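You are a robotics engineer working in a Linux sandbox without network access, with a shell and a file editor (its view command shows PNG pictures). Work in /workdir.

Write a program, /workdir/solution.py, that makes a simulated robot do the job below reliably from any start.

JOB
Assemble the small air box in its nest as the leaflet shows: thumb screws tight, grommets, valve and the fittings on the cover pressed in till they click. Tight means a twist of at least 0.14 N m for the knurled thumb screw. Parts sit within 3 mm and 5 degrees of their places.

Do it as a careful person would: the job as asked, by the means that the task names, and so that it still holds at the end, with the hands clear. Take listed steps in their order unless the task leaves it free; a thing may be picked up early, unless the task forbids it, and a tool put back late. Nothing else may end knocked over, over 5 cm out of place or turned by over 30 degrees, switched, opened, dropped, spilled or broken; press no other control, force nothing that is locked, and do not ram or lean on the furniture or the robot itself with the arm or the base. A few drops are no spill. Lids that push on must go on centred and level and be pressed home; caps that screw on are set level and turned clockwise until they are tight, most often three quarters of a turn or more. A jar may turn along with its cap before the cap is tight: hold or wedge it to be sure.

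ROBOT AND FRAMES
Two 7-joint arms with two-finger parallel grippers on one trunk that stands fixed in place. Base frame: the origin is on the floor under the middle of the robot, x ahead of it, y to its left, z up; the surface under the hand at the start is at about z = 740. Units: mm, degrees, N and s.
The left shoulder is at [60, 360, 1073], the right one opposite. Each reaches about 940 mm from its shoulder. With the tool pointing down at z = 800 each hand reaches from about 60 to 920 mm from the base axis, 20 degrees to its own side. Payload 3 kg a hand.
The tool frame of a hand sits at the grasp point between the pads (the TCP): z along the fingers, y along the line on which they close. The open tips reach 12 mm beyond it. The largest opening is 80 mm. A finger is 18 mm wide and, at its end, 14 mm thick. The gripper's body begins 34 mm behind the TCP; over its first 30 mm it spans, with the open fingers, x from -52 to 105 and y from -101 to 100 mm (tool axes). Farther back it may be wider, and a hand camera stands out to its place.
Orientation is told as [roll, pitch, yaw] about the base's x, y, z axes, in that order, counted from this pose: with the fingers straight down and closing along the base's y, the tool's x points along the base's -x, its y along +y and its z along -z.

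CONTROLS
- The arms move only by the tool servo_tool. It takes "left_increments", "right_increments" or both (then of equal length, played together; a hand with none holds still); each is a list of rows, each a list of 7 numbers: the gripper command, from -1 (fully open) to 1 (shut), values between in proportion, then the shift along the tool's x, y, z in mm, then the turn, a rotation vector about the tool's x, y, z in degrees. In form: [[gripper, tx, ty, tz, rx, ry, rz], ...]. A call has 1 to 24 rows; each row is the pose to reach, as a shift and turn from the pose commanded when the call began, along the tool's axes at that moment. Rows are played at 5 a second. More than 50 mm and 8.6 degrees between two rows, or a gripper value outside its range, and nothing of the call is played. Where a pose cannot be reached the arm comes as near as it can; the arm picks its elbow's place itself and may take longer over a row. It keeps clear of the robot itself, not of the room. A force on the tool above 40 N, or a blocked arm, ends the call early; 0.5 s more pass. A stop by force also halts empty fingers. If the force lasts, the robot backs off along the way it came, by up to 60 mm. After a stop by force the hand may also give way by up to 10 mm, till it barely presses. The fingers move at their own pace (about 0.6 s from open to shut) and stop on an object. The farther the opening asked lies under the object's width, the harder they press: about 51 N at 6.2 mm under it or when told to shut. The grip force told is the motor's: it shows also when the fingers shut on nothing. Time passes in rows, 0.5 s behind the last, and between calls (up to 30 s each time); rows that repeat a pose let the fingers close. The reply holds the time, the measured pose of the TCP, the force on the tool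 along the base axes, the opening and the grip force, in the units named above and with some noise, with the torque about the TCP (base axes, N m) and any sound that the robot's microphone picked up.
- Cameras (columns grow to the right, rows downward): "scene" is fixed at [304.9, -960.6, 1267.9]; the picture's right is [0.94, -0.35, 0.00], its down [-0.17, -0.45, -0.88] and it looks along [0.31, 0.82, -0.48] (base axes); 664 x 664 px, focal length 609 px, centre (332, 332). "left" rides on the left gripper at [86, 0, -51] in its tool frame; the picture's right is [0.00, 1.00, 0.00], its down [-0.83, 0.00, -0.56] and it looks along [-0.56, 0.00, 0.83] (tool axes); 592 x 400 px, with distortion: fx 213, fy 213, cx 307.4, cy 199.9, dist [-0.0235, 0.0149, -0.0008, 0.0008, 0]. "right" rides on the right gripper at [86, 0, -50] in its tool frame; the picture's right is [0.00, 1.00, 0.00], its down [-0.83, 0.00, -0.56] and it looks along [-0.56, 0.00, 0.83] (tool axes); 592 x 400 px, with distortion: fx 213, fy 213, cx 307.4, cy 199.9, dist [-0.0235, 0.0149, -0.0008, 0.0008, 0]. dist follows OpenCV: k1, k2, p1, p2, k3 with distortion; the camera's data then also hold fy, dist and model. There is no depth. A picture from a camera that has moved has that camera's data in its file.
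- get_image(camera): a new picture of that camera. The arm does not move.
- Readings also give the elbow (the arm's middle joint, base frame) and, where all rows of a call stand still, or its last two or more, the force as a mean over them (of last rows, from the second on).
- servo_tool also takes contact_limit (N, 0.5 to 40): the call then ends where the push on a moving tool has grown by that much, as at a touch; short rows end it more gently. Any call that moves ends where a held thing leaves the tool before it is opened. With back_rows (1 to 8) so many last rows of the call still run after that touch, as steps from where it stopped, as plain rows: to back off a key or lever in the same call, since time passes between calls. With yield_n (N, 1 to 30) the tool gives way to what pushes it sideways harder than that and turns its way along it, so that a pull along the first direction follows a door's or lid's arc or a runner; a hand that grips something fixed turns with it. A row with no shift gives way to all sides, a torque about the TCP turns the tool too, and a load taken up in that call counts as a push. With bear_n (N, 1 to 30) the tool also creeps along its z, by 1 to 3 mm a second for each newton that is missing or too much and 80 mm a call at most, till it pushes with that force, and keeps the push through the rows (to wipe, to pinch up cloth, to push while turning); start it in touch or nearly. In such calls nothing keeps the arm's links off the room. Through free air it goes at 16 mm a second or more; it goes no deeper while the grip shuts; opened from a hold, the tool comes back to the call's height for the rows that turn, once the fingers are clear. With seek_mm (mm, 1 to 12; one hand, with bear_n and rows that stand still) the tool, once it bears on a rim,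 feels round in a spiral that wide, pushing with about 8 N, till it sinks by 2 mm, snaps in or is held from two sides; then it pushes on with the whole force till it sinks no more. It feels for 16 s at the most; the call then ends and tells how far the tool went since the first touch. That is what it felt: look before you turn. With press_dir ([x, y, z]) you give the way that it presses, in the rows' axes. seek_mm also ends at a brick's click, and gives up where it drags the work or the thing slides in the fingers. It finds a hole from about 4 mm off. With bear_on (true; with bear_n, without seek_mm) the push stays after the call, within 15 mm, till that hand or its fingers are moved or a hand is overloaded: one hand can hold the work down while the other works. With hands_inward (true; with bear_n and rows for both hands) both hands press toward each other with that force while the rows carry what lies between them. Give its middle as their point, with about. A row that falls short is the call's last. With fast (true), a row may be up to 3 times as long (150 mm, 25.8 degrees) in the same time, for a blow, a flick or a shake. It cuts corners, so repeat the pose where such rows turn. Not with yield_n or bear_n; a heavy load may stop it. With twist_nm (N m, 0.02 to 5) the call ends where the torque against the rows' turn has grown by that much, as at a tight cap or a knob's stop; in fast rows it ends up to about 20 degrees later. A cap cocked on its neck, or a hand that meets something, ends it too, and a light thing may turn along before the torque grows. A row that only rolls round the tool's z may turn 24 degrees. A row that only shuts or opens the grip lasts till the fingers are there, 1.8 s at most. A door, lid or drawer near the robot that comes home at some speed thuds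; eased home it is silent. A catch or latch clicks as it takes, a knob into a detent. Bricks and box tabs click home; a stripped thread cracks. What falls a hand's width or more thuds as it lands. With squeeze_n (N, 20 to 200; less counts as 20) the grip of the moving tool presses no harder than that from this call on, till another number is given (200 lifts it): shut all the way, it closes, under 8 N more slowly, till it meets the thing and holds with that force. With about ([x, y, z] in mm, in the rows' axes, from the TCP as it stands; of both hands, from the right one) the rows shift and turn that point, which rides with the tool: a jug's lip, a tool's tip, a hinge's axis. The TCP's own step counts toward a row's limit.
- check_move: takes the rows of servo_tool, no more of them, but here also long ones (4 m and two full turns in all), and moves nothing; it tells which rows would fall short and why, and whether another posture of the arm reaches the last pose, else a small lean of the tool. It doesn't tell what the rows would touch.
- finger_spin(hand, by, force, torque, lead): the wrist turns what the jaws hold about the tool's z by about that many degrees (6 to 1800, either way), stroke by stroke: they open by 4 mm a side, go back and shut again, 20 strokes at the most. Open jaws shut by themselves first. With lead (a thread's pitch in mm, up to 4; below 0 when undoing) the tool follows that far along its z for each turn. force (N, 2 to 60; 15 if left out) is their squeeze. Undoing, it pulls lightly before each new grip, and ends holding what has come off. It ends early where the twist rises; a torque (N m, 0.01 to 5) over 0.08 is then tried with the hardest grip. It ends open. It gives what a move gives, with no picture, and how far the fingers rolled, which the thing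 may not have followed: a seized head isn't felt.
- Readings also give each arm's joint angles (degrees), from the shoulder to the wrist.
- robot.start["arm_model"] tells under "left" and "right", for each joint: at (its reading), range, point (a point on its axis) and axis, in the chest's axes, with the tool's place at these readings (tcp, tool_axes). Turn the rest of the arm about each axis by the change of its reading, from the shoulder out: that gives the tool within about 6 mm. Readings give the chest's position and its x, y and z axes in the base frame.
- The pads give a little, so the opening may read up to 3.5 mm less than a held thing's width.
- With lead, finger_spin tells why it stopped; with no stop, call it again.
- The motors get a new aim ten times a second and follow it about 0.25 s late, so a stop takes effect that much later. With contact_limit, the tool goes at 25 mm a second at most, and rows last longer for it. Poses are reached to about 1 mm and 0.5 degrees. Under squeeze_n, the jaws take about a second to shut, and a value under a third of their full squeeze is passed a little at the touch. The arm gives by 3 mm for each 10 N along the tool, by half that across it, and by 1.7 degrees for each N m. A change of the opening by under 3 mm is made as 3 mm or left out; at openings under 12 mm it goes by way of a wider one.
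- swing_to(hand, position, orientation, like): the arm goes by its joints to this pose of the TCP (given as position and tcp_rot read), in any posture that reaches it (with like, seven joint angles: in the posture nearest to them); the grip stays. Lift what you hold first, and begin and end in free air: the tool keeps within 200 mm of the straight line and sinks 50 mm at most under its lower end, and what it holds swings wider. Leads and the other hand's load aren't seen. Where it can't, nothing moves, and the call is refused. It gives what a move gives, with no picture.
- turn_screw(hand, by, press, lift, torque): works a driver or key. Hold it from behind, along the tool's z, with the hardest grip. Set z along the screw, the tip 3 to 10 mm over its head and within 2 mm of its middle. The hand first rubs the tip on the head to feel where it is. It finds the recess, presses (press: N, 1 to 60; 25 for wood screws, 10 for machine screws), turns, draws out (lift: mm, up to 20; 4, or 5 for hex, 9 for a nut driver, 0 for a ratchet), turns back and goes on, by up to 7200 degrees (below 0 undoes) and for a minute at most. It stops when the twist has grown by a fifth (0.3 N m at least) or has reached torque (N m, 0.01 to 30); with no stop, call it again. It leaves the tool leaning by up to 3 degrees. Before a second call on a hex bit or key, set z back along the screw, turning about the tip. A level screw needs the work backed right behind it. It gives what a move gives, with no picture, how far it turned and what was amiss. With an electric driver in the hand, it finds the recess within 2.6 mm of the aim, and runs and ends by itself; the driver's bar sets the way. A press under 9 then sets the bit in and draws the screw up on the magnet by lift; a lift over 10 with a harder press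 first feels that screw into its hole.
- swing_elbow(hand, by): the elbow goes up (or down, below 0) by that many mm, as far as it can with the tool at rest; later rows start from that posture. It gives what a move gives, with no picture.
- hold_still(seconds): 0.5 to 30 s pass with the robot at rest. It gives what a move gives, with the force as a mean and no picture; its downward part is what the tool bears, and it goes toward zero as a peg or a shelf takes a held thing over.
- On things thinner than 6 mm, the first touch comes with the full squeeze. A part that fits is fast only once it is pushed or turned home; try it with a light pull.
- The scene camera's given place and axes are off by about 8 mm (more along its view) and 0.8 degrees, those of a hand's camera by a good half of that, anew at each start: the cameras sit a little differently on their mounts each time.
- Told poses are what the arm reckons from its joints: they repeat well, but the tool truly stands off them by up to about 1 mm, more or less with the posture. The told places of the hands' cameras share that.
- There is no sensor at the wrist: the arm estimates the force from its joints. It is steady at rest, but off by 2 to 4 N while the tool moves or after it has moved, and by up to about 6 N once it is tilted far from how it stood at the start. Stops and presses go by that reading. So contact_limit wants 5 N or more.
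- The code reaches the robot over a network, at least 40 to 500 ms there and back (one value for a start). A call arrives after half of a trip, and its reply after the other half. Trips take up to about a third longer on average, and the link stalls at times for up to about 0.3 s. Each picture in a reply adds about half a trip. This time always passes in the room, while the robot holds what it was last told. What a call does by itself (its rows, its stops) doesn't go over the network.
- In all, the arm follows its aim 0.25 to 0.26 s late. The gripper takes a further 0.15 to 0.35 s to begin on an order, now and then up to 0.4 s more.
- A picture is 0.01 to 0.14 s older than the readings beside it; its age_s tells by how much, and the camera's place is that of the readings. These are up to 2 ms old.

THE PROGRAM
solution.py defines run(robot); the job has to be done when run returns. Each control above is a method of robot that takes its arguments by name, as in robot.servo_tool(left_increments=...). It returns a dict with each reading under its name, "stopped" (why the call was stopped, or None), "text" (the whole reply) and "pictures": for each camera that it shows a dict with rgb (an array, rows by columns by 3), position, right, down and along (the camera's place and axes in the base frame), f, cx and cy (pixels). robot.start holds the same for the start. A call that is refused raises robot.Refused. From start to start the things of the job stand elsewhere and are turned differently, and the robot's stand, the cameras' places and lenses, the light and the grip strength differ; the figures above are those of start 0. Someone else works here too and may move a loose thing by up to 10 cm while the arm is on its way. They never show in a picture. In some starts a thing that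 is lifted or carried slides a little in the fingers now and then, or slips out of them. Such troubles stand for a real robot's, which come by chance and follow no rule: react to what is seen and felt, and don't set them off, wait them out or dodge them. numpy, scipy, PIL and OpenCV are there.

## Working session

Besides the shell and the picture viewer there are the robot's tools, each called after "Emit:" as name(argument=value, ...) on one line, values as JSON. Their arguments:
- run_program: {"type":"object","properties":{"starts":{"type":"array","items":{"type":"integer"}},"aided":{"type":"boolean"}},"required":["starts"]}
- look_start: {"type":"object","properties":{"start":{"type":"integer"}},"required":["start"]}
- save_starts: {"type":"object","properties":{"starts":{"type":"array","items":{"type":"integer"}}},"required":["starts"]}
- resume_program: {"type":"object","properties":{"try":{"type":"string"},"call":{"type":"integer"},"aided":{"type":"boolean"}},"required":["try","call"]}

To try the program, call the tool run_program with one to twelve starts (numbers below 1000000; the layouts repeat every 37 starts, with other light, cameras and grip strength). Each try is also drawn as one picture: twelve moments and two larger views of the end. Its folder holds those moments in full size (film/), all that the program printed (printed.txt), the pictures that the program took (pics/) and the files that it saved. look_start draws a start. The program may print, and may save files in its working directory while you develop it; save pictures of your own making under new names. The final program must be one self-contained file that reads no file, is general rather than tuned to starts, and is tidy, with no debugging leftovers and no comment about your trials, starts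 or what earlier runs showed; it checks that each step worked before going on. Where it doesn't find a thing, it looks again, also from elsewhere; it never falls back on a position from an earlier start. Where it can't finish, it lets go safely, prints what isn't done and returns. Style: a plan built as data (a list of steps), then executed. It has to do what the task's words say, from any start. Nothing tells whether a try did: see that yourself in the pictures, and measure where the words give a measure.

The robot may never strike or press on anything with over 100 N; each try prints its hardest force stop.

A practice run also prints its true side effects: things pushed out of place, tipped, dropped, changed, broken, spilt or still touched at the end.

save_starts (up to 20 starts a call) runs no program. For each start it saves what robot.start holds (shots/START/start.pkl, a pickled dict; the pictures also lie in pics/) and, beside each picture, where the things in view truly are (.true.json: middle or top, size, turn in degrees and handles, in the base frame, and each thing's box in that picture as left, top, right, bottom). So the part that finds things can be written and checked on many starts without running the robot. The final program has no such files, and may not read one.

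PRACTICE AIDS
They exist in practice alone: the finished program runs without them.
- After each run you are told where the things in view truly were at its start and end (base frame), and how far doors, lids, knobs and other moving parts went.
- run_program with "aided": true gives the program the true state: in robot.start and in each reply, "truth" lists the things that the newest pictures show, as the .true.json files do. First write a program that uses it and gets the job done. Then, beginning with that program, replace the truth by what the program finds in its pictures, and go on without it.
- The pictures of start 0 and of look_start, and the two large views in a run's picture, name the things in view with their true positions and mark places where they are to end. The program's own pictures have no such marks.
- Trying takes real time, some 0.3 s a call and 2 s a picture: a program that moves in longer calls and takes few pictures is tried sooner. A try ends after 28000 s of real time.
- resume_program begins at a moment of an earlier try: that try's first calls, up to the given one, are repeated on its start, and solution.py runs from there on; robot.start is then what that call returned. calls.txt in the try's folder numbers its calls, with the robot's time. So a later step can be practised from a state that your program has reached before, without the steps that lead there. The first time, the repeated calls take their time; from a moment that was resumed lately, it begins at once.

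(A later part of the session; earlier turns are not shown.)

```bash
cd /workdir && cat src/70_job.py
```

```text
# -------------------------------------------------------------------- the job

@dataclass(frozen=True, eq=False)
class Seat:
    """Where a part goes, in the frame of its base. Heights count from there."""
    kind: str
    base: str
    pose: np.ndarray
    entry: float            # the height at which the part meets the rim of its place
    let_go: float           # the height at which the jaws may open
    push: float = 0         # the force with which it is pushed home
    rest: float = 0         # for parts that click in: the height at which they lie before that


def ring(radius, *angles):
    return [radius * turn(Z, a + b) @ X for a in angles for b in (0, 180)]


SCREW_HEAD = 21.3
# The offsets from its aim at which a part is tried in its place, in rounds with a new look before each.
PECKS = ([0 * X] + ring(1.1, 0, 60, 120), [0 * X] + ring(1.9, 30, 90, 150), ring(0.7, 90) + ring(2.2, 0, 60, 120))


class Job(Bench):
    """Picks parts up and fits them."""

    def __init__(self, robot, wanted):
        super().__init__(robot, wanted)
        self.done, self.tries, self.random = set(), Counter(), np.random.default_rng(0)
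        self.sore, self.faults = [], Counter()      # tool poses that have failed, and how often each seat has

    def seated(self, seat, above=0.0):
        return Thing(seat.kind, SHAPES[seat.kind], raised(self.the(seat.base).pose @ seat.pose, above))

    def table_sites(self, kind, arms, choice=None, as_it_is=None):
        """Sites on the bare table where a part can be set down."""
        (x, y), relief = self.the("housing").pose[:2, 3], self.relief()
        return [site(thing, arms, relief, self.sore, choice, HANDLING[kind].rights, price)
                for spot in free_spots(kind, self.arms, relief, (x - 240, x + 100, y - 450, y + 450), 2)
                for thing, price in resting(kind, spot, as_it_is)]

    def stops(self, kind):
        """Pairs of sites for setting a part down and taking it up again: on the table, or in a free hole of the trays."""
        relief = self.relief()
        stops = [(down, site(down.thing, self.arms, relief, self.sore)) for down in self.table_sites(kind, self.arms)]
        for hole, yaw in itertools.product(HANDLING[kind].holes, range(0, 360, 30)):
            seat = Seat(kind, "trays", flat(*hole, yaw), 8, 2)
            thing = self.seated(seat)
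            if relief.at(thing.middle, 26) < thing.pose[2, 3] + seat.entry + 2:
                stop = site(thing, self.arms, relief, self.sore)
                stop.seat = seat
                stops.append((stop, stop))
        return stops

    def way(self, thing, seat, toll=2.0):
        """The moves that take a part to its seat. Without a seat, or from a tight spot, the one that takes it into the open."""
        relief = self.relief()
        start = [site(thing, self.arms, relief, self.sore)]
        ends = [site(self.seated(seat, seat.let_go), self.arms, relief, self.sore)] if seat else self.table_sites(thing.kind, self.arms)
        way = cheapest_way(start, ends)
        if seat and not (way and way[0].price < 3 + toll):
            way = cheapest_way(start, ends, self.stops(thing.kind), toll)
        effort = way[0].effort if way else np.inf
        if effort > 5.5 and not HANDLING[thing.kind].large:
            tight = pinch(thing, self.arms, self.relief(thing), self.sore, self.random)
            if tight.prices.min() + 2.5 < effort:
                return cheapest_way([tight], self.table_sites(thing.kind, self.arms, tight.grasps, thing.pose[:3, :3])) or way
        return way

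    def choose(self, seat):
        """The part that is easiest to take to a seat, and an arm for it."""
        relief = self.relief()
        end = site(self.seated(seat, seat.let_go), self.arms, relief)
        moves = [Move(site(thing, self.arms, relief, self.sore), end) for thing in self.loose(seat.kind)]
        move = min(moves, key=lambda m: min(m.price, m.start.prices.min() + 6, 99) - 3 * m.start.thing.score)
        return move.start.thing, self.arms[move.arm] if move.price < np.inf else self.nearer_arm(move.start.thing.middle)

    def find(self, seat):
        """The part for a seat, seen from close by. One in doubt is taken only if the whole bench shows no better."""
        for _ in range(2):
            for _ in itertools.chain([None], self.search(seat.kind)):
                while self.loose(seat.kind):
                    thing, arm = self.choose(seat)
                    if self.examine(arm, thing):
                        return thing
            self.refuted.clear()
            self.obscure.add(seat.kind)
        raise DeadEnd(f"no {seat.kind} is to be seen")

    def grip(self, arm, kind, width):
        """Closes the jaws on a part, on a hard one by stages so as not to jolt it. False if it isn't about that wide."""
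        handling = HANDLING[kind]
        for opening in () if handling.squash else (width + 3.2, width - 0.2):
            if 12 < opening < arm.asked - 3:
                arm.jaws(opening, squeeze_n=handling.squeeze)
        for _ in range(1 + bool(handling.squash)):
            arm.jaws(handling.squash * width, squeeze_n=handling.squeeze)
        return arm.grip_force > 3.5 and arm.opening < width + 2.5 and (handling.squash or arm.opening > width - 4.5)

    def take(self, move):
        """Grips a part and lifts it."""
        arm, thing = self.arms[move.arm], move.start.thing
        self.travel(arm, raised(move.take, 35), move.opening)
        seen = fit(thing, [arm.look()], self.beside(thing), (5, 3, 2, 1.5), SLIDING, thing)
        if seen.score < 0.15:
            raise Setback(f"the {thing.kind} has moved")
        tool = shifted(move.take, 0.75 * (seen.middle - thing.middle))
        self.sore.append(tool)
        arm.settle(raised(tool, 28))
        if arm.feel(tool) > 2:
            raise Setback(f"the hand met something on its way to the {thing.kind}")
        as_planned = self.grip(arm, thing.kind, move.width)
        if not (as_planned or move.start.pinched and arm.opening > 3 and arm.grip_force > 3.5):
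            arm.jaws(move.opening)
            raise Setback(f"the jaws did not close on the {thing.kind} as planned")
        self.things.remove(thing)
        arm.held = thing.at(shifted(inverse(move.grasp), (tool - arm.pose)[2, 3] * arm.pose[2, :3]))
        arm.width, arm.gripped = move.width if as_planned else arm.opening + 1, arm.opening
        self.heard -= CLICKS
        arm.move(raised(arm.pose, 35), speed=70)
        self.check_load(arm, arm.look())
        self.sore.pop()
        return arm

    def check_load(self, arm, view):
        """Measures how the held part lies between the jaws."""
        held = arm.held
        slides = [held.pose] + [shifted(held.pose, d * way) for d in (-3, 3, 7) for way in (Z, -arm.pose[2, :3])] \
            + [twisted(held.pose, turn(Y, a), 7 * Z) for a in (-14, 14)]
        squashes = [1] + [(arm.opening + 1) / arm.width] * bool(8 < arm.opening < arm.width - 2.5)
        fits = [fit(held.at(T), [view.from_tool(squash)], (), (4, 3, 2, 1.5), IN_JAWS, held.at(T))
                for T in slides for squash in squashes]
        best = max(fits, key=lambda t: t.score * (1.2 if t in fits[:len(squashes)] else 1))
        if best.score > (0.2 if arm.holding else 0.4):
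            arm.held = best
        elif not arm.holding or arm.gripped < 3:
            raise Setback(f"the {held.kind} is not in the hand")

    @staticmethod
    def grasp(arm):
        """The choice of grasps of a loaded hand: the one it has, and dearer ones close to it for borderline cases."""
        near = [np.eye(4)] + [twisted(frame(-1.2 * Z), turn(Y, lean), 8 * Z) for lean in (0, -4, 4)]
        return inverse(arm.held.pose) @ near, np.full(4, arm.width), np.array([0, 12, 13, 13])

    def release(self, arm, opening):
        thing, arm.held = arm.held.at(arm.pose @ arm.held.pose), None
        self.things.append(thing)
        arm.jaws(opening)
        arm.move(raised(arm.pose, 25), speed=70)
        return thing

    def set_down(self, arm, end=None):
        """Sets the held part on the table: at a planned site if that will do, else at the easiest."""
        kind, choice = arm.held.kind, self.grasp(arm)
        sites = [site(end.thing, [arm], self.relief(), self.sore, choice, HANDLING[kind].rights)] if end else []
        if not sites or sites[0].prices.min() > 8:
            sites += self.table_sites(kind, [arm], choice, (arm.pose @ arm.held.pose)[:3, :3])
        best = min((Move(s, s) for s in sites), key=lambda move: move.price, default=None)
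        if not best or best.price == np.inf:
            raise Setback(f"there is no place for the {kind}")
        self.travel(arm, raised(best.give, 14))
        arm.feel(raised(best.give, -2))
        return self.release(arm, best.opening)

    def insert(self, arm, seat, base=None):
        """Puts the held part into its place and lets it go. The base is looked at from there, unless it is given."""
        known, hover, hidden = self.the(seat.base), seat.entry + 14, bool(base)
        target = site(self.seated(seat, seat.let_go), [arm], self.relief(), self.sore, self.grasp(arm))
        move = Move(target, target)
        if move.price == np.inf:
            raise Setback(f"the {seat.kind} can't be fitted with this grasp")
        base, home = base or known, inverse(known.pose) @ raised(move.give, -seat.let_go) @ inverse(move.grasp)
        shallow = seat.rest > seat.entry - 4        # its height doesn't tell whether it is in: that has to be felt for

        def tool(above, aside=0 * X):
            return shifted(base.pose @ home @ inverse(arm.held.pose), above * Z + turn(Z, heading(move.give)) @ aside)

        def high():
            return arm.pose[2, 3] - tool(0)[2, 3]

        def goes_in(aside):
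            arm.settle(tool(high(), aside))
            arm.feel(tool(seat.let_go - 1.5, aside), 6 if seat.kind in LARGE else 11)
            if shallow and high() > seat.let_go + 1.5:
                arm.bear(20, 3, seek_mm=3)
            if high() < seat.let_go + 2 or shallow and "sank" in arm.trouble and high() < seat.entry + 1:
                if seat.kind == "screw":        # like a pin, it draws the cover into line with the thread below
                    off = ((self.the("housing").pose - known.pose) @ seat.pose)[:3, 3] * (1, 1, 0)
                    arm.settle(shifted(tool(high(), aside), off))
                    known.pose = shifted(known.pose, off)
                return True
            arm.move(raised(arm.pose, max(seat.entry + 3 - high(), 3)))
            return False

        self.travel(arm, tool(hover))
        for pecks in PECKS:
            for _ in range(3):
                view = arm.look()
                self.check_load(arm, view)
                base = base if hidden else self.sighted(known, [view])
                miss = gap(arm.pose, tool(hover))
                arm.settle(tool(hover))
                if miss[0] < 1.5 and miss[1] < 2:
                    break
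            arm.feel(tool(seat.entry + 3))
            if any(map(goes_in, [0 * X] if shallow else pecks)) and (shallow or hidden or not self.has_slid(arm)):
                return self.release(arm, move.opening)
            arm.move(raised(arm.pose, hover - high()), speed=70)
        self.sore.append(tool(seat.let_go))
        raise Setback(f"the {seat.kind} does not go in")

    def has_slid(self, arm):
        """Whether the held part has given way between the jaws."""
        before = arm.held
        self.check_load(arm, arm.look())
        return gap(before.pose, arm.held.pose)[0] > 3.5 or angle(before.pose[:3, 2], arm.held.pose[:3, 2]) > 8

    def locate(self, thing, seat):
        """Looks how a part lies on its base. False if it is off its seat."""
        arm = next((arm for arm in self.arms if not arm.parked), self.nearer_arm(thing.middle))
        views = self.look_round(arm, thing.skin[::len(thing.skin) // 30], (140, 180, 230), 3, self.relief(thing))
        base, seen = self.the(seat.base), fit(thing, views, self.beside(thing))
        if seen.score < 0.2:
            raise Setback(f"the {thing.kind} is not in its place")
        thing.pose = base.pose @ inverse(self.sighted(base, views).pose) @ seen.pose
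        if not self.lies_in(thing, seat):
            return False
        thing.pose = flat(*thing.pose[:2, 3], self.seated(seat).pose[2, 3], heading(thing.pose))
        return True

    def locate_base(self, seat):
        self.locate(*next((thing, its) for its, thing in self.fitted.items() if its.kind == seat.base))

    def lies_in(self, thing, seat):
        """Whether a part lies in a seat, if not yet pressed home."""
        symmetry, offset = HANDLING[seat.kind].symmetry, inverse(self.seated(seat).pose) @ thing.pose
        offset[2, 3] -= np.clip(offset[2, 3], 0, seat.rest)
        distance, turned = min((gap(flat(0, 0, 0, k * 360 / symmetry), offset) for k in range(symmetry)), key=lambda g: g[1])
        return distance < 2 and (tilt(offset) < 8 if symmetry > 2 else turned < (1.5 if thing.shape.radius > 50 else 4))

    def set_aside(self, thing):
        if self.examine(self.nearer_arm(thing.middle), thing):
            self.carry(thing, None)

    def clear_off(self, thing):
        """Sets aside the small parts that lie within a thing's outline."""
        outline = cv2.convexHull(thing.skin[:, :2].astype("f4"))
        for rider in (t for t in self.loose() if t.kind in SMALL):
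            if max(cv2.pointPolygonTest(outline, tuple(p[:2]), True) for p in rider.skin[::5]) > 1:
                self.set_aside(rider)

    def make_room(self, thing):
        """Sets aside the nearest loose thing that may be in the way of the hand."""
        def distance(other):
            return np.linalg.norm(other.skin - thing.middle, axis=1).min()

        for other in sorted((t for t in self.loose() if t is not thing and distance(t) < 110), key=distance):
            if self.way(other, None):
                return self.set_aside(other)

    def carry(self, thing, seat):
        """Takes a part to its seat, by way of the table if one grasp won't do, and gives it as it lies then."""
        for toll in range(2, 14, 2):
            way = self.way(thing, seat, toll)
            if not way:
                if seat:
                    self.make_room(thing)
                raise Setback(f"there was no way to grip the {thing.kind}")
            arm, end = self.arms[way[0].arm], way[0].end
            if seat and len(way) == 1 and not way[0].start.pinched:
                base = None
                if seat.kind in LARGE:      # it will hide its base, so that is looked at first
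                    self.travel(arm, raised(way[0].give, 60), 80)
                    base = self.sighted(self.the(seat.base), [arm.look()])
                return self.insert(self.take(way[0]), seat, base)
            thing = self.insert(self.take(way[0]), end.seat) if end.seat else self.set_down(self.take(way[0]), end)
            if not self.examine(self.arms[way[len(way) > 1].arm], thing) and seat:
                raise Setback(f"the {thing.kind} is not where it was set down")
            if not seat:
                return thing
        raise Setback(f"the {thing.kind} does not come to lie as needed")

    def fit_part(self, seat):
        """Finds a part and puts it in its place. One that lies there already is left, unless that has been tried."""
        thing = next((t for t in self.loose(seat.kind) if self.faults[seat] < 2 and self.lies_in(t, seat)), None)
        if not thing:
            self.clear_off(self.seated(seat))
            thing = self.find(seat)
            if thing.kind in LARGE:
                self.clear_off(thing)
            thing = self.carry(thing, seat)
        if not seat.push and seat.kind != "screw" and not self.locate(thing, seat):     # the others are checked by touch
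            raise Setback(f"the {seat.kind} does not lie true")
        self.fitted[seat] = thing

    def unfit(self, arm, seat, why):
        """Takes note that a part is not in its place after all, and that the one under it has to be checked."""
        self.faults[seat] += 1
        self.done -= {step for step in self.done if seat in step
                      or step[0] is Job.press and np.allclose(step[1].pose[:2, 3], seat.pose[:2, 3])}
        self.examine(arm, self.fitted.pop(seat))
        return Setback(why)

    def upright(self, point, opening, thing):
        """The best arm and pose for working on a thing with the tool straight down at a point; no pose if there is no room."""
        tools, relief, prices = frame(point, turn(Z, np.arange(0, 360, 15)) @ DOWN), self.relief(thing), []
        for arm in self.arms:
            postures, room = arm.chain.solve(np.concatenate([tools, [arm.pose]]))
            prices.append(abs(postures[:-1] - postures[-1]).max(1) / 300 + arm.parked
                          + np.where(room[:-1] > 0, 5 * (1 - room[:-1] / 40).clip(0) ** 2, np.inf))
        prices += relief.crowding(tools, BODY, BODY_GRADES) + relief.crowding(tools, finger_points(opening), FINGER_GRADES)
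        arm, k = np.unravel_index(np.argmin(prices), prices.shape)
        return self.arms[arm], tools[k] if prices[arm, k] < np.inf else None

    def press(self, seat):
        """Pushes a part home with the shut fingertips, harder and harder till it has clicked."""
        thing, home = self.fitted[seat], self.seated(seat)
        top = place(home.pose, (0, 0, thing.shape.skin[:, 2].max()))
        arm, tool = self.upright(top + TIP * Z, 0, thing)
        if tool is None:        # it was pressed before, and has since been built over
            return
        self.travel(arm, raised(tool, seat.entry + 5), 0)
        high = arm.feel(raised(tool, -4)) - 4
        if -3 < high < seat.rest + 3:
            arm.bear(seat.push, 8)
            for pace in (1, 2.5, 4.5) if seat.rest else ():
                if not self.heard & CLICKS or arm.pose[2, 3] - tool[2, 3] > 3:
                    arm.bear(15)
                    arm.play([raised(arm.pose, -depth) for depth in np.arange(pace, 16, pace)])
                    arm.bear(8)
            high = arm.pose[2, 3] - tool[2, 3]
        arm.move(raised(tool, 25), speed=70)
        leeway = 3.5 if seat.rest and self.heard & CLICKS else 2.4
        self.heard -= CLICKS
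        if abs(high) > leeway:
            raise self.unfit(arm, seat, f"the {seat.kind} does not sit as deep as it should")
        thing.pose = home.pose

    def grip_screw(self, screw):
        """Closes the jaws on the head of a screw. Gives the arm, and whether they have it."""
        arm, head = self.upright(place(screw.pose, (0, 0, 43.5)), 32, screw)
        if head is None:
            raise Setback("there is no room for the hand at a screw")
        self.travel(arm, raised(head, 25), 32)
        head = shifted(head, (self.sighted(screw, [arm.look()]).middle - screw.middle) * (1, 1, 0))
        arm.settle(raised(head, 18))
        if arm.feel(head) < 3:
            arm.settle(head)
            if self.grip(arm, "screw", SCREW_HEAD):
                return arm, True
        arm.jaws(32)
        return arm, False

    def start_screw(self, seat):
        """Spins a screw half way in, so that the cover can still give to the others."""
        screw = self.fitted[seat]
        screw.pose = self.seated(seat, -0.5).pose
        arm, gripped = self.grip_screw(screw)
        if not gripped:
            raise self.unfit(arm, seat, "a screw does not stand in its hole")
        arm.spin(900)
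        arm.jaws(32)
        screw.pose = raised(screw.pose, -2)

    def tighten(self, seat):
        """Spins a screw down onto the cover, and gives it a last turn with the hardest grip."""
        screw = self.fitted[seat]
        arm, gripped = self.grip_screw(screw)
        facing = arm.pose[:3, :3]
        if not (gripped and any(arm.spin(1800) for _ in range(4))):
            arm.jaws(32)
            raise Setback("a screw does not draw down")
        screw.pose[2, 3] = self.seated(seat, -5.5).pose[2, 3]
        for _ in range(6):
            arm.jaws(32)
            arm.move(frame(arm.pose[:3, 3], facing))
            self.grip(arm, "screw", SCREW_HEAD)
            arm.jaws(0, squeeze_n=200)
            arm.play([arm.pose @ flat(0, 0, 0, a) for a in range(3, 46, 3)], twist_nm=0.3)
            if "torque" in arm.trouble:
                arm.play([arm.pose @ flat(0, 0, 0, a) for a in range(3, 19, 3)])
                return arm.jaws(32)
        arm.jaws(32)
        raise Setback("a screw does not get tight")

    def hands_clear(self):
        for arm in self.arms:
            self.park(arm)

    def recover(self):
        """After a setback: hands up, and what they hold back on the table. What they have lost is looked for at once."""
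        for arm in self.arms:
            load = arm.held
            if load:
                with contextlib.suppress(Setback):
                    arm.play(between(arm.pose, raised(arm.pose, 20), 14))
                    self.check_load(arm, arm.look())
                    self.set_down(arm)
            if arm.pose[2, 3] < TABLE + 160:
                arm.play(between(arm.pose, raised(arm.pose, 30), 14))
            if arm.held:
                self.last_seen[load.kind], arm.held = place(arm.pose, load.middle), None
                self.refuted.clear()
                next(self.search(load.kind))
```

```bash
cd /workdir && cat src/50_find.py && cat exp/debug.py
```

```text
# ------------------------------------------------------------- finding things

# A colour: red, green and blue as shares of the largest, their tolerance, and the range of the largest.
COLOURS = {
    "blue": ((0.36, 0.54, 1), 0.27, 0.0, 2.0),
    "black": ((1, 1, 1), 0.3, 0.0, 0.68),
    "orange": ((1, 0.5, 0.3), 0.22, 0.2, 2.0),
    "red": ((1, 0.33, 0.28), 0.24, 0.15, 2.0),
    "yellow": ((1, 0.78, 0.36), 0.27, 0.15, 2.0),
    "green": ((0.35, 1, 0.5), 0.38, 0.1, 2.0),
    "rubber": ((0.95, 0.95, 1), 0.3, 0.0, 0.72),
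    "grey": ((0.93, 0.95, 1), 0.36, 0.0, 2.0),
}
BENCH = (260, 1040, -680, 680)      # where things may lie: the least and greatest x and y


def has_colour(colours, name):
    hue, tolerance, darkest, lightest = COLOURS[name]
    r, g, b = np.moveaxis(colours, -1, 0)
    value = np.maximum(np.maximum(r, g), b)
    miss = sum(((channel + 0.05) / (value + 0.05) - share) ** 2 for channel, share in zip((r, g, b), hue))
    return (miss < tolerance ** 2) & (value >= darkest) & (value <= lightest)


def lattice(box, heights, step):
    return np.stack(np.meshgrid(np.arange(box[0], box[1], step), np.arange(box[2], box[3], step), heights,
                                indexing="ij"), -1).astype("f4")


def vote(views, points, test):
    """For each point, the share of the views near it in which test(view, pixels) gives 1; -1 abstains."""
    shape, points = points.shape[:-1], points.reshape(-1, 3)
    yes, asked = np.zeros(len(points)), np.full(len(points), 0.25)
    for view in views:
        distance = np.linalg.norm(points - view.eye.astype("f4"), axis=1)
        i = np.flatnonzero(distance < 380)
        uv = view.project(points[i])
        shown = sample(view.free, uv, cv2.INTER_NEAREST) > 0
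        i, answers = i[shown], test(view, uv[shown])
        yes[i] += (answers > 0) * (200 / distance[i]) ** 2
        asked[i] += (answers >= 0) * (200 / distance[i]) ** 2
    return (yes / asked).reshape(shape)


def peaks(values, size, least):
    """The indices of the local maxima, the highest first."""
    at = np.argwhere((values == ndimage.maximum_filter(values, size)) & (values > least))
    return at[np.argsort(-values[tuple(at.T)])]


def nearest_views(thing, views, count=6, others=()):
    """The views that show a thing best."""
    def worth(view):
        points = skin[view.shows(skin)]
        for other in others:
            points = points[~other.hides(points, view.eye)]
        return (len(points) / len(skin)) ** 0.5 / np.linalg.norm(view.eye - thing.middle)

    skin = thing.skin[::len(thing.shape.skin) // 40]
    worths = {view: worth(view) for view in views if np.linalg.norm(view.eye - thing.middle) < 420}
    return [v for v in sorted(worths, key=worths.get, reverse=True)[:count] if worths[v] > 0.3 * max(worths.values())]


LARGE = {"housing": ("black", 50), "cover": ("black", 10), "grid": ("black", 5), "filter": ("orange", 20)}


def flat_guesses(kind, views, box=BENCH, step=3.5):
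    """Poses at which a large thing, flat on the table, would cover a patch of its colour."""
    colour, height = LARGE[kind]
    shape, points = SHAPES[kind], lattice(box, [TABLE + height], step)
    seen = vote(views, points, lambda view, uv: has_colour(view.colours(uv), colour))[..., 0].astype("f4")
    half, yaws, match = int(shape.radius / step) + 5, np.arange(0, 180, 4.0), []
    for yaw in yaws:
        cells = np.round(shape.skin[shape.skin_colours == ""] @ turn(Z, yaw).T / step).astype(int) + half
        inside = np.zeros((2 * half + 1,) * 2, "u1")
        inside[cells[:, 0], cells[:, 1]] = 1
        around = cv2.dilate(inside, np.ones((7, 7), "u1")) - inside
        match.append(cv2.filter2D(seen, -1, inside / inside.sum() - around / around.sum(), borderType=cv2.BORDER_CONSTANT))
    return [flat(*points[i, j, 0, :2], TABLE, yaws[np.argmax([m[i, j] for m in match])] + flip)
            for i, j in peaks(np.max(match, 0), 21, 0.05)[:4] for flip in (0, 180)]


def find_large(kind, views, others):
    guesses = [Thing(kind, SHAPES[kind], pose) for pose in flat_guesses(kind, views)]
    return max((fit(t, nearest_views(t, views, 4), others, (9, 7, 5, 4, 3, 2), RESTING) for t in guesses),
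               key=lambda t: t.score, default=None)


def find_station(views):
    """The housing in its nest and the trays behind it. The cameras' mounts are corrected on them."""
    def blue_behind(pose):
        return vote(views, place(pose, SHAPES["trays"].skin[::9]), lambda v, uv: has_colour(v.colours(uv), "blue")).mean()

    pose = max(flat_guesses("housing", views), key=blue_behind, default=np.eye(4))
    station = [Thing(kind, SHAPES[kind], pose) for kind in ("housing", "trays")]
    if blue_behind(pose) < 0.2:
        return station
    near = [v for v in views if np.linalg.norm(station[1].skin[::9] - v.eye, axis=1).min() < 270
            or np.linalg.norm(station[0].middle - v.eye) < 270]
    calibrate(station, near)
    return [fit(t, nearest_views(t, near, 8), station, (2, 1.5), RESTING) for t in station]


def find_leaflet(views, station):
    """The leaflet, which stands behind the trays."""
    guess = Thing("leaflet", SHAPES["leaflet"], station @ flat(0, 240, 0))
    near = [v for v in views if np.linalg.norm(v.eye - place(guess.pose, 40 * Z)) < 330]
    near = sorted(near, key=lambda v: -len(seen_edges(guess, v)[0]))[:6]
    return max((fit(guess.at(guess.pose @ flat(x, y, 0)), near, (), (8, 6, 4, 3, 2, 1.5), RESTING)
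                for x in range(-28, 29, 7) for y in range(-12, 13, 6)), key=lambda t: t.score)


SCENERY = ("leaflet", "room")
SMALL = {"cap": "red", "valve": "red", "bung": "yellow", "bush": "yellow", "elbow": "green", "straightener": "grey",
         "grommet": "rubber", "screw": "grey", "baffle": "grey", "sensor": "grey"}
LIKELY, CLEAR = 0.3, 0.37       # the scores at which a part is worth a close look, and at which that look bears it out
SURE = {"grommet": 0.58, "screw": 0.42, "sensor": 0.4}      # those at which no better one is sought, if not 0.5
NOT_ROUND = ("baffle", "elbow", "sensor")
LYING = {"screw": (75, 90), "bush": (80, 90), "grommet": (67, 90), "bung": (62, 98)}       # the tilts at which a part rests on its side, if not only at 90


def covered(view, things, colour=None):
    """Where the things' pieces (those of one colour, if given) lie in the picture."""
    mask = np.zeros(view.rgb.shape[:2], "u1")
    for thing in things:
        for piece in (p for p in thing.shape.solids if colour is None or (p.colour or "") == colour):
            points = place(thing.pose, piece.wire)
            ahead = (points - view.eye) @ view.pose[:3, 2] > 5
            if ahead.any():
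                cv2.fillConvexPoly(mask, cv2.convexHull(np.round(view.project(points[ahead])).astype("i4")), 1)
    return mask


def strange(view, known):
    """1 where the picture shows neither the bare table nor a known thing, 0 where it does, -1 where it can't tell."""
    def morph(mask, how, size):
        return cv2.morphologyEx(mask.astype("u1"), how, cv2.getStructuringElement(cv2.MORPH_ELLIPSE, (size, size))) > 0

    colours, edges = view.colours(), view.edges()
    blue, bright = has_colour(colours, "blue"), ~has_colour(colours, "grey")
    trays = covered(view, [t for t in known if t.kind == "trays"])
    plain = covered(view, [t for t in known if t.kind in ("housing", "cover", "grid", *SCENERY)], "")
    rest = covered(view, [t for t in known if t.kind not in ("trays", "housing", "cover", "grid", *SCENERY)]) \
        | covered(view, known, "card")
    sharp = (np.hypot(edges[..., 0], edges[..., 1]) > 0.035) & ~morph(trays | plain | rest, cv2.MORPH_DILATE, 9)
    dark = has_colour(colours, "rubber") & morph(sharp, cv2.MORPH_DILATE, 11)
    odd = np.where(trays, ~blue, bright | dark | morph(sharp, cv2.MORPH_CLOSE, 11))
    odd = morph(odd & ~(blue & morph(trays, cv2.MORPH_DILATE, 7)), cv2.MORPH_OPEN, 5)
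    hidden = morph(plain, cv2.MORPH_DILATE, 3) & ~(bright & odd) | morph(rest, cv2.MORPH_DILATE, 5)
    return np.where(hidden, -1, odd).astype("i2")


def spots(kind, points, weights):
    """The middles of the places where the weights gather, the fullest first."""
    reach, weights = min(SHAPES[kind].radius, 40), weights.copy()
    cells = ((points[:, :2] - points[:, :2].min(0, initial=1e9)) / 3 + 0.5).astype(int)
    while weights.sum() > 1:
        mass = np.zeros(cells.max(0) + 1, "f4")
        np.maximum.at(mass, tuple(cells.T), weights)
        mass = cv2.GaussianBlur(mass, (0, 0), reach / 9, borderType=cv2.BORDER_CONSTANT)[tuple(cells.T)]
        if mass.max() < 0.04:
            return
        middle = points[np.argmax(mass)]
        share = weights * (1 - np.sum((points - middle)[:, :2] ** 2, 1) / reach ** 2).clip(1e-9)
        yield share @ points / share.sum()
        weights[np.linalg.norm((points - middle)[:, :2], axis=1) < 0.7 * reach] = 0


def sphere(count):
    k = np.arange(count) + 0.5
    return turn(Z, 137.508 * k) @ turn(Y, np.degrees(np.arccos(1 - 2 * k / count)))


@functools.cache
def turns_of(kind):
    """Ways in which a part may lie, the upright one first, and the weights of its edges as seen from all round."""
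    shape, yaws = SHAPES[kind], turn(Z, np.arange(0, 360, 6 if kind == "baffle" else 22.5))
    if kind == "baffle":
        turns = yaws[:30]
    elif kind in NOT_ROUND:
        turns = np.concatenate([yaws, (sphere(44)[:, None] @ yaws).reshape(-1, 3, 3)])
    else:
        tilts = (10, 20) if kind in ("cap", "straightener") else LYING.get(kind, [90])
        turns = np.concatenate([[np.eye(3), turn(Y, 180)], sphere(70), *(turn(Z, np.arange(0, 360, 12)) @ turn(Y, a) for a in tilts)])
    eyes = sphere(200)[:, :, 2]
    weights = np.zeros((len(eyes), len(shape.points)), "f4")
    for row, eye in zip(weights, eyes):
        i, silhouette = shape.outline(shape.middle + 200 * eye)
        row[i] = shape.lengths[i] * np.where(silhouette, 1.0, 0.6)
    return turns, eyes, weights


def guesses_near(kind, centre, floor, views):
    """Poses near a point, between the table and a floor, that put a part's edges on the views' edges; the best first."""
    shape, (turns, eyes, table) = SHAPES[kind], turns_of(kind)
    wide, middle = 3 * round(min(0.45 * shape.radius, 18) / 3), shape.skin.mean(0)
    offsets = (shape.points - middle) @ np.swapaxes(turns, 1, 2)
    tangents = shape.tangents @ np.swapaxes(turns, 1, 2)
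    bottom = floor - 21 if floor > TABLE + 21 else TABLE - 2
    shifts = lattice((-wide, wide + 1) * 2, np.arange(bottom + 5, floor + 30, 3) - centre[2], 3).reshape(-1, 3)
    lowest = centre[2] + shifts[:, 2] + offsets[..., 2].min(1)[:, None]
    possible = (lowest > bottom) & (lowest < floor + 3)
    shifts, possible = shifts[possible.any(0)], possible[:, possible.any(0)]
    hits, total = np.zeros(possible.shape, "f4"), np.full((len(turns), 1), 15.0)
    for view in views:
        weights = table[np.argmax((view.eye - centre) @ turns @ eyes.T, axis=1)]
        h, i = np.nonzero(weights)
        uv = view.project(centre + offsets[h, i])
        along = view.project(centre + offsets[h, i] + 0.1 * tangents[h, i]) - uv
        slant = np.round(np.arctan2(along[:, 0], -along[:, 1]) * 8 / np.pi).astype(int) % 8
        moves = np.round(view.project(centre + shifts) - view.project(centre)).astype(int)
        low, high = np.floor(uv.min(0)) + moves.min(0), np.ceil(uv.max(0)) + moves.max(0) + 1
        if (high - low).max() > 500:
            continue
        contrast = view.edges(np.dstack(np.meshgrid(*map(np.arange, low, high))))
        size = np.hypot(contrast[..., :1], contrast[..., 1:])
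        contrast = cv2.GaussianBlur(contrast * size / (size ** 2 + FAINT ** 2), (0, 0), 0.9)
        strength = contrast @ np.array([(np.cos(a), np.sin(a)) for a in np.arange(8) * np.pi / 4], "f4").T
        strides = 8 * np.array([1, strength.shape[1]])
        cells, cell = np.unique(np.round(uv - low).astype(int) @ strides + slant, return_inverse=True)
        moves, move = np.unique(moves @ strides, return_inverse=True)
        template = sparse.csr_matrix((weights[h, i], (h, cell)), (len(turns), len(cells)))
        strength = np.maximum(strength, 0.5 * strength)
        hits += np.hstack([template @ strength.take(cells[:, None] + moves[k:k + 32]) for k in range(0, len(moves), 32)])[:, move]
        total += weights.sum(1, keepdims=True)
    merits, guesses = possible * hits / total, []
    worth = merits.max(1) * total[:, 0] ** 0.2
    while len(guesses) < 5 and worth.max() > 0:
        h = np.argmax(worth * (turns[:, 2, 2] > 0.999) if not guesses else worth)
        guesses.append(Thing(kind, shape, frame(centre + shifts[np.argmax(merits[h])] - turns[h] @ middle, turns[h]), merits[h].max()))
        worth[(angle(turns[:, :, 2], turns[h, :, 2]) < 25) & ((kind not in NOT_ROUND) | (angle(turns[:, :, 0], turns[h, :, 0]) < 25))] = 0
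    return [t for t in guesses if t.score > max(0.7 * merits.max(), 0.1)]


def guesses_in_holes(kind, centre, others):
    """The part standing in a hole near a point, as deep as it goes."""
    shape = SHAPES[kind]
    for other, hole in ((t, h) for t in others if t.kind == "trays" for h in t.shape.holes):
        at = hole.high.mean(0)
        if np.linalg.norm((place(other.pose, at) - centre)[:2]) < 0.5 * shape.radius + 5:
            for yaw in (0, 90, 180, 270) if kind in NOT_ROUND else (0,):
                poses = (flat(*at[:2], z, yaw) for z in np.arange(2, at[2] - 4))
                for pose in itertools.islice((T for T in poses if not other.shape.blocks(place(T, shape.skin), 0.5).any()), 1):
                    yield Thing(kind, shape, other.pose @ pose)


def judged(thing, views, others, relief):
    """The thing, its score lowered if little of it shows, if its colour is wrong, or if it couldn't lie so."""
    right = seen = 0
    for view in views:
        points, normals = thing.skin[::3], thing.shape.skin_normals[::3] @ thing.pose[:3, :3].T
        keep = (np.sum(normals * unit(view.eye - points), 1) > 0.3) & view.shows(points)
        for other in others:
            keep[keep] = ~other.hides(points[keep], view.eye)
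        colours, own = view.colours(view.project(points[keep])), thing.shape.skin_colours[::3][keep]
        right += np.where(own == "blue", has_colour(colours, "blue"), has_colour(colours, SMALL[thing.kind])).sum()
        seen += keep.sum()
    sunk = np.any([thing.skin[:, 2] < TABLE - 2.5] + [o.shape.blocks(place(inverse(o.pose), thing.skin), 2) for o in others], 0)
    afloat = np.min(thing.skin[:, 2] - relief.at(thing.skin, 2))
    colour, shown = right / (seen + 1), seen / max(len(views), 1) / len(thing.shape.skin[::3])
    thing.score *= min(1, colour / 0.65) * min(1, shown / 0.16) ** 0.5 * np.exp(-8 * sunk.mean() - max(afloat - 3, 0) / 15)
    return thing


def at_rest(thing, views, others, relief):
    """The thing in a nearby pose in which it could rest on a level floor, if the views bear that out."""
    axis, found = thing.pose[:3, 2], [thing]
    for lean in (a for a in (0, 180, *LYING.get(thing.kind, [90])) if abs(a - tilt(thing.pose)) < 18):
        across = unit(np.cross(Z, axis + 1e-6 * X))
        rest = thing.at(twisted(thing.pose, turn(across, lean - tilt(thing.pose)), thing.middle))
        drop = np.min(rest.skin[:, 2] - relief.at(rest.skin))
        for aside in (0, -3, 3) if thing.kind in ("screw", "bush") and 0 < lean < 180 else (0,):
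            guess = rest.at(shifted(rest.pose, aside * across - drop * Z * (abs(drop) < 4)))
            found.append(judged(fit(guess, views, others, (3, 2, 2, 1.5), RESTING if abs(drop) < 4 else LEVEL),
                                views, others, relief))
    return max(found, key=lambda t: t.score * (0.83 if t is thing else 1))


def best_near(kind, centre, views, known, relief):
    """A part's best pose near a point."""
    probe = Thing(kind, SHAPES[kind], frame(centre - SHAPES[kind].middle + 6 * Z))
    others = [t for t in known if np.linalg.norm(t.middle - centre) < t.shape.radius + 50]
    views = nearest_views(probe, views, 6, others)
    guesses = guesses_near(kind, centre, min(relief.at(centre, 12), centre[2] + 8), views[:4])
    found = [fit(t, views, others, (4, 3, 2, 1.5)) for t in guesses] \
        + [fit(t, views, others, (2, 1.5), LEVEL) for t in guesses_in_holes(kind, centre, others)]
    best = max((judged(t, views, others, relief) for t in found), key=lambda t: t.score, default=probe)
    return at_rest(best, views, others, relief) if best.score > 0.2 else best


def find_small(wanted, views, known, box, refuted=()):
    """The small parts in a region, but for the refuted ones; wanted tells how many of each kind there are at most."""
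    def mark(view, uv):
        return sample(marks[view], uv, cv2.INTER_NEAREST)

    def coloured(view, uv):
        return np.where(mark(view, uv) > 0, has_colour(view.colours(uv), SMALL[kind]), mark(view, uv))

    relief, points = Relief(known), lattice(box, [7, 13, 20, 45], 3.0)
    points[..., 2] += relief.at(points) * (1, 1, 1, 0) + (0, 0, 0, TABLE)      # the last is for a screw on its tip
    points = points[(points[..., 2] > relief.at(points)) & (Relief(t for t in known if t.kind in SCENERY).at(points) == TABLE)]
    marks, found = {view: strange(view, known) for view in views}, []
    points = points[vote(views, points, mark) > 0.3]
    for kind in (k for k in wanted if wanted[k]):
        tries = wanted[kind] + (8 if kind in ("sensor", "baffle", "elbow") else 20)
        guesses, best = [], []
        for centre in itertools.islice(spots(kind, points, vote(views, points, coloured) ** 3 * np.where(points[:, 2] == TABLE + 45, 3 * (kind == "screw"), 1)), tries):
            guesses.append(best_near(kind, centre, views, known + found, relief))
            best = []
            for thing in sorted(guesses, key=lambda t: -t.score):
                if thing.score > LIKELY and all(np.linalg.norm(t.middle - thing.middle) > 11 for t in found + best + [t for t in refuted if t.kind == kind]):
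                    best.append(thing)
            if sum(t.score > SURE.get(kind, 0.5) for t in best) >= wanted[kind]:
                break
        for thing in best[:wanted[kind]]:
            found.append(thing)
            points = points[thing.shape.depth(place(inverse(thing.pose), points)) < -7]
    return found


# ======================= development only =======================
import pickle,time,os,resource,sys
np.set_printoptions(precision=1,suppress=True,linewidth=200)
LOG=open('log.txt','w'); ST=dict(call=0,job=None,views=[],step=-1)
def log(*a):
    j=ST['job']; t=max(x.reply['t'] for x in j.arms) if j else 0
    print(f'[{ST["call"]} {t:.0f}s]',*a,file=LOG,flush=True)
class Counting:
    def __init__(s,r): s.r=r; s.start=r.start; s.Refused=r.Refused
    def __getattr__(s,n):
        def f(**k):
            ST['call']+=1; r=getattr(s.r,n)(**k)
            if n.startswith('swing'): log('     ',n)
            if r.get('heard'): log('     heard',r['heard'])
            if r.get('stopped') and 'changed by as much' not in r['stopped']: log('     stopped:',r['stopped'][:200])
            for key in r:
                if 'out of reach' in key and n!='swing_elbow': log('     ',key,r[key],r.get(key.split()[0]+'_joint angles'))
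            for side in ('left','right'):
                q=r.get(side+'_joint angles')
                if q is not None and (abs(q[2])>90)!=ST.get(side,False): ST[side]=abs(q[2])>90; log('      posture',side,q)
            return r
        return f
def loc(p): return place(inverse(ST['job'].the('housing').pose),p)
def dT(T):
    R=T[:3,:3]; l=angle(R[:,2],-Z); return f"{'u' if R[2,0]>0 else 'd'}{l:.0f}"+(f"r{abs(angle(R[:,1],Z)-90):.0f}" if abs(R[2,1])>.1 else '')+f"y{heading(T@frame(R=DOWN)):.0f}"
def dt(t): return f'{t.kind}{t.middle} t{tilt(t.pose):.0f} s{t.score:.2f}'
def wrap(cls,name,before=None,after=None):
    f=getattr(cls,name)
    @functools.wraps(f)
    def g(*a,**k):
        c=before(*a,**k) if before else None
        r=f(*a,**k)
        if after: after(c,r,*a,**k)
        return r
    setattr(cls,name,g)
def _look(c,v,arm):
    j=ST['job']; v.call=ST['call']
    ST['views'].append(dict(call=ST['call'],side=arm.side,tool=arm.told,opening=arm.opening,mount=(arm.rig.mount,arm.rig.offset),who=sys._getframe(2).f_code.co_name,
        things=[(t.kind,t.pose.astype('f4')) for t in j.things],held=arm.held and (arm.held.kind,arm.held.pose)))
    with open('looks.pkl','ab') as f: pickle.dump(ST['views'].pop(),f)
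wrap(Arm,'look',after=_look)
wrap(Arm,'feel',after=lambda c,r,arm,T,*a:log(f'    feel {r:.1f} z{arm.pose[2,3]:.1f} xy{(arm.pose-T)[:2,3]}','touch' if arm.trouble else ''))
wrap(Arm,'bear',lambda arm,*a,**k:arm.pose,lambda c,r,arm,*a,**k:log(f'    bear{a}{k or ""} d{(arm.pose-c)[:3,3]} z{arm.pose[2,3]:.1f} F{arm.force}'))
wrap(Arm,'read',after=lambda c,r,arm,rep:(setattr(arm,'force',np.array(rep[arm.side+'_force'])),'fingers rolled' in rep and log('    spin',rep['fingers rolled'],f'z{arm.pose[2,3]:.1f}')))
wrap(Bench,'take_stock',lambda j,*a:list(j.things),lambda c,r,j,v,*a:log(f'  stock({len(v)} views):',*[dt(t) for t in j.things if t not in c],'| missing',[k for k in j.wanted if j.missing(k)]))
wrap(Bench,'look_over',lambda j,box,*a:log('  look over',np.round(box)))
wrap(Bench,'measured',after=lambda c,r,j,t,v:log('  measured',dt(r),'local',loc(r.middle),'moved %.1f %.0f'%(np.linalg.norm(r.middle-t.middle),angle(r.pose[:3,2],t.pose[:3,2])),f'(was s{t.score:.2f})'))
wrap(Bench,'examine',after=lambda c,r,j,arm,t:r or log('  REFUTED',dt(t)))
wrap(Bench,'sighted',after=lambda c,r,j,t,v:(t.kind in('housing','cover','trays') or len(v)==1) and log(f'    sighted {t.kind} {(r.pose-t.pose)[:3,3]} {heading(r.pose)-heading(t.pose):.1f} s{r.score:.2f} n{len(v)}' if r is not t else f'    sighted {t.kind} FAILED'))
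wrap(Job,'way',after=lambda c,r,j,*a:log('  way',r and ' > '.join(f'{"LR"[m.arm]}{"*"*m.start.pinched} w{m.width:.0f}/{m.opening:.0f} {dT(m.take)}-{dT(m.give)} t{tilt(m.end.thing.pose):.0f}{"H"*bool(m.end.seat)} ({m.effort:.1f}/{m.price:.1f})' for m in r)))
wrap(Job,'check_load',lambda j,arm,v:arm.held,lambda c,r,j,arm,v:log(f'    load {arm.held.middle-c.middle} {rotvec(arm.held.pose[:3,:3]@c.pose[:3,:3].T)}',f's{arm.held.score:.2f}' if arm.held is not c else 'NOFIT',f'w{arm.opening} gf{arm.grip_force}'))
wrap(Job,'grip',after=lambda c,r,j,arm,k,w:log(f'    grip {bool(r)} w{arm.opening}/{w:.1f} gf{arm.grip_force}'))
wrap(Job,'insert',lambda j,arm,s,b=None:log('  insert'))
wrap(Job,'set_down',lambda j,*a:log('  set_down'))
wrap(Job,'release',after=lambda c,r,j,*a:log('  released at',loc(r.pose[:3,3]),'tilt %.1f'%tilt(r.pose)))
wrap(Job,'lies_in',after=lambda c,r,j,t,s:sys._getframe(2).f_code.co_name=='locate' and log('  seat',t.kind,(inverse(j.seated(s).pose)@t.pose)[:3,3],'tilt %.1f yaw %.2f'%(tilt(t.pose),(heading(inverse(j.seated(s).pose)@t.pose)+90)%180-90)))
wrap(Job,'has_slid',after=lambda c,r,j,a:r and log('  SLID'))
wrap(Job,'upright',after=lambda c,r,j,*a:log('  upright',r[0].side,r[1] is not None and dT(r[1])))
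def _play(c,r,arm,poses,*a,**k):
    if sys._getframe(2).f_code.co_name=='tighten': log(f'    turn {heading(c)-heading(arm.pose):.0f} tz{-arm.torque[2]:.2f} gf{arm.grip_force}')
wrap(Arm,'play',lambda arm,*a,**k:arm.pose,_play)
wrap(Arm,'jaws',after=lambda c,r,arm,o,**k:sys._getframe(2).f_code.co_name=='tighten' and log(f'    jaws {o} tz{-arm.torque[2]:.2f}'))
_print=print
def print(*a,**k):
    if 'file' not in k: log('!!',*a)
    _print(*a,**k)
SEATS=list(dict.fromkeys(s[1] for s in PLAN if len(s)>1))
def state(j):
    ix=j.things.index
    return dict(things=[(t.kind,t.pose,t.score) for t in j.things],seats=[(SEATS.index(s),ix(t),0) for s,t in j.fitted.items()],mounts=[(a.rig.mount,a.rig.offset) for a in j.arms],sore=j.sore,last=j.last_seen,call=ST['call'],start=ST['start'],done=[PLAN.index(s) for s in j.done],heard=[j.heard])
def restore(j,d):
    j.things=[Thing(k,SHAPES[k],T,s) for k,T,s in d['things']]; j.fitted={SEATS[s]:j.things[t] for s,t,a in d['seats']}; j.last_seen=d['last']; j.done={PLAN[n] for n in d['done']}
    j.heard.update(*d['heard'])
    for a,m in zip(j.arms,d['mounts']): a.rig.mount,a.rig.offset=m
def run(robot):
    d=RESUME and pickle.load(open(f'/workdir/runs/{RESUME[0]}/state{RESUME[1]}.pkl','rb'))
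    if d: robot.start={**d['start'],**robot.start}; ST['call']=d['call']
    ST['start']={k:v for k,v in robot.start.items() if k not in('pictures','truth')}
    job=Job(Counting(robot),Counter(step[1].kind for step in PLAN if Job.fit_part in step)); ST['job']=job; tries=job.tries
    if d: restore(job,d)
    while (to_do:=[s for s in PLAN if s not in job.done]) and tries[to_do[0]]<ATTEMPTS:
        step=to_do[0]; n=PLAN.index(step)
        if n>=STOP or os.path.exists('stop') or os.path.exists('../stop'): break
        if n and not os.path.exists(f'state{n}.pkl'): job.arms[0].play([job.arms[0].pose]); pickle.dump(state(job),open(f'state{n}.pkl','wb'))
        log(f'STEP {n} {step[0].__name__} {step[-1].kind if len(step)>1 else ""} try {tries[step]+1} cpu {time.process_time():.0f}'); attempt(job,step)
        if n==0: log('leaflet',[(loc(t.pose[:3,3]),round(t.score,2)) for t in job.things if t.kind=='leaflet'],'mounts',*[(a.rig.mount[:3,3],rotvec(a.rig.mount[:3,:3]),a.rig.offset) for a in job.arms])
    if to_do: attempt(job,PLAN[-1])
    print(f'FAILED at {n}' if to_do else 'DONE',f't={job.arms[1].reply["t"]:.0f} cpu={time.process_time():.0f} mem={resource.getrusage(0).ru_maxrss/1e3:.0f}')
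```

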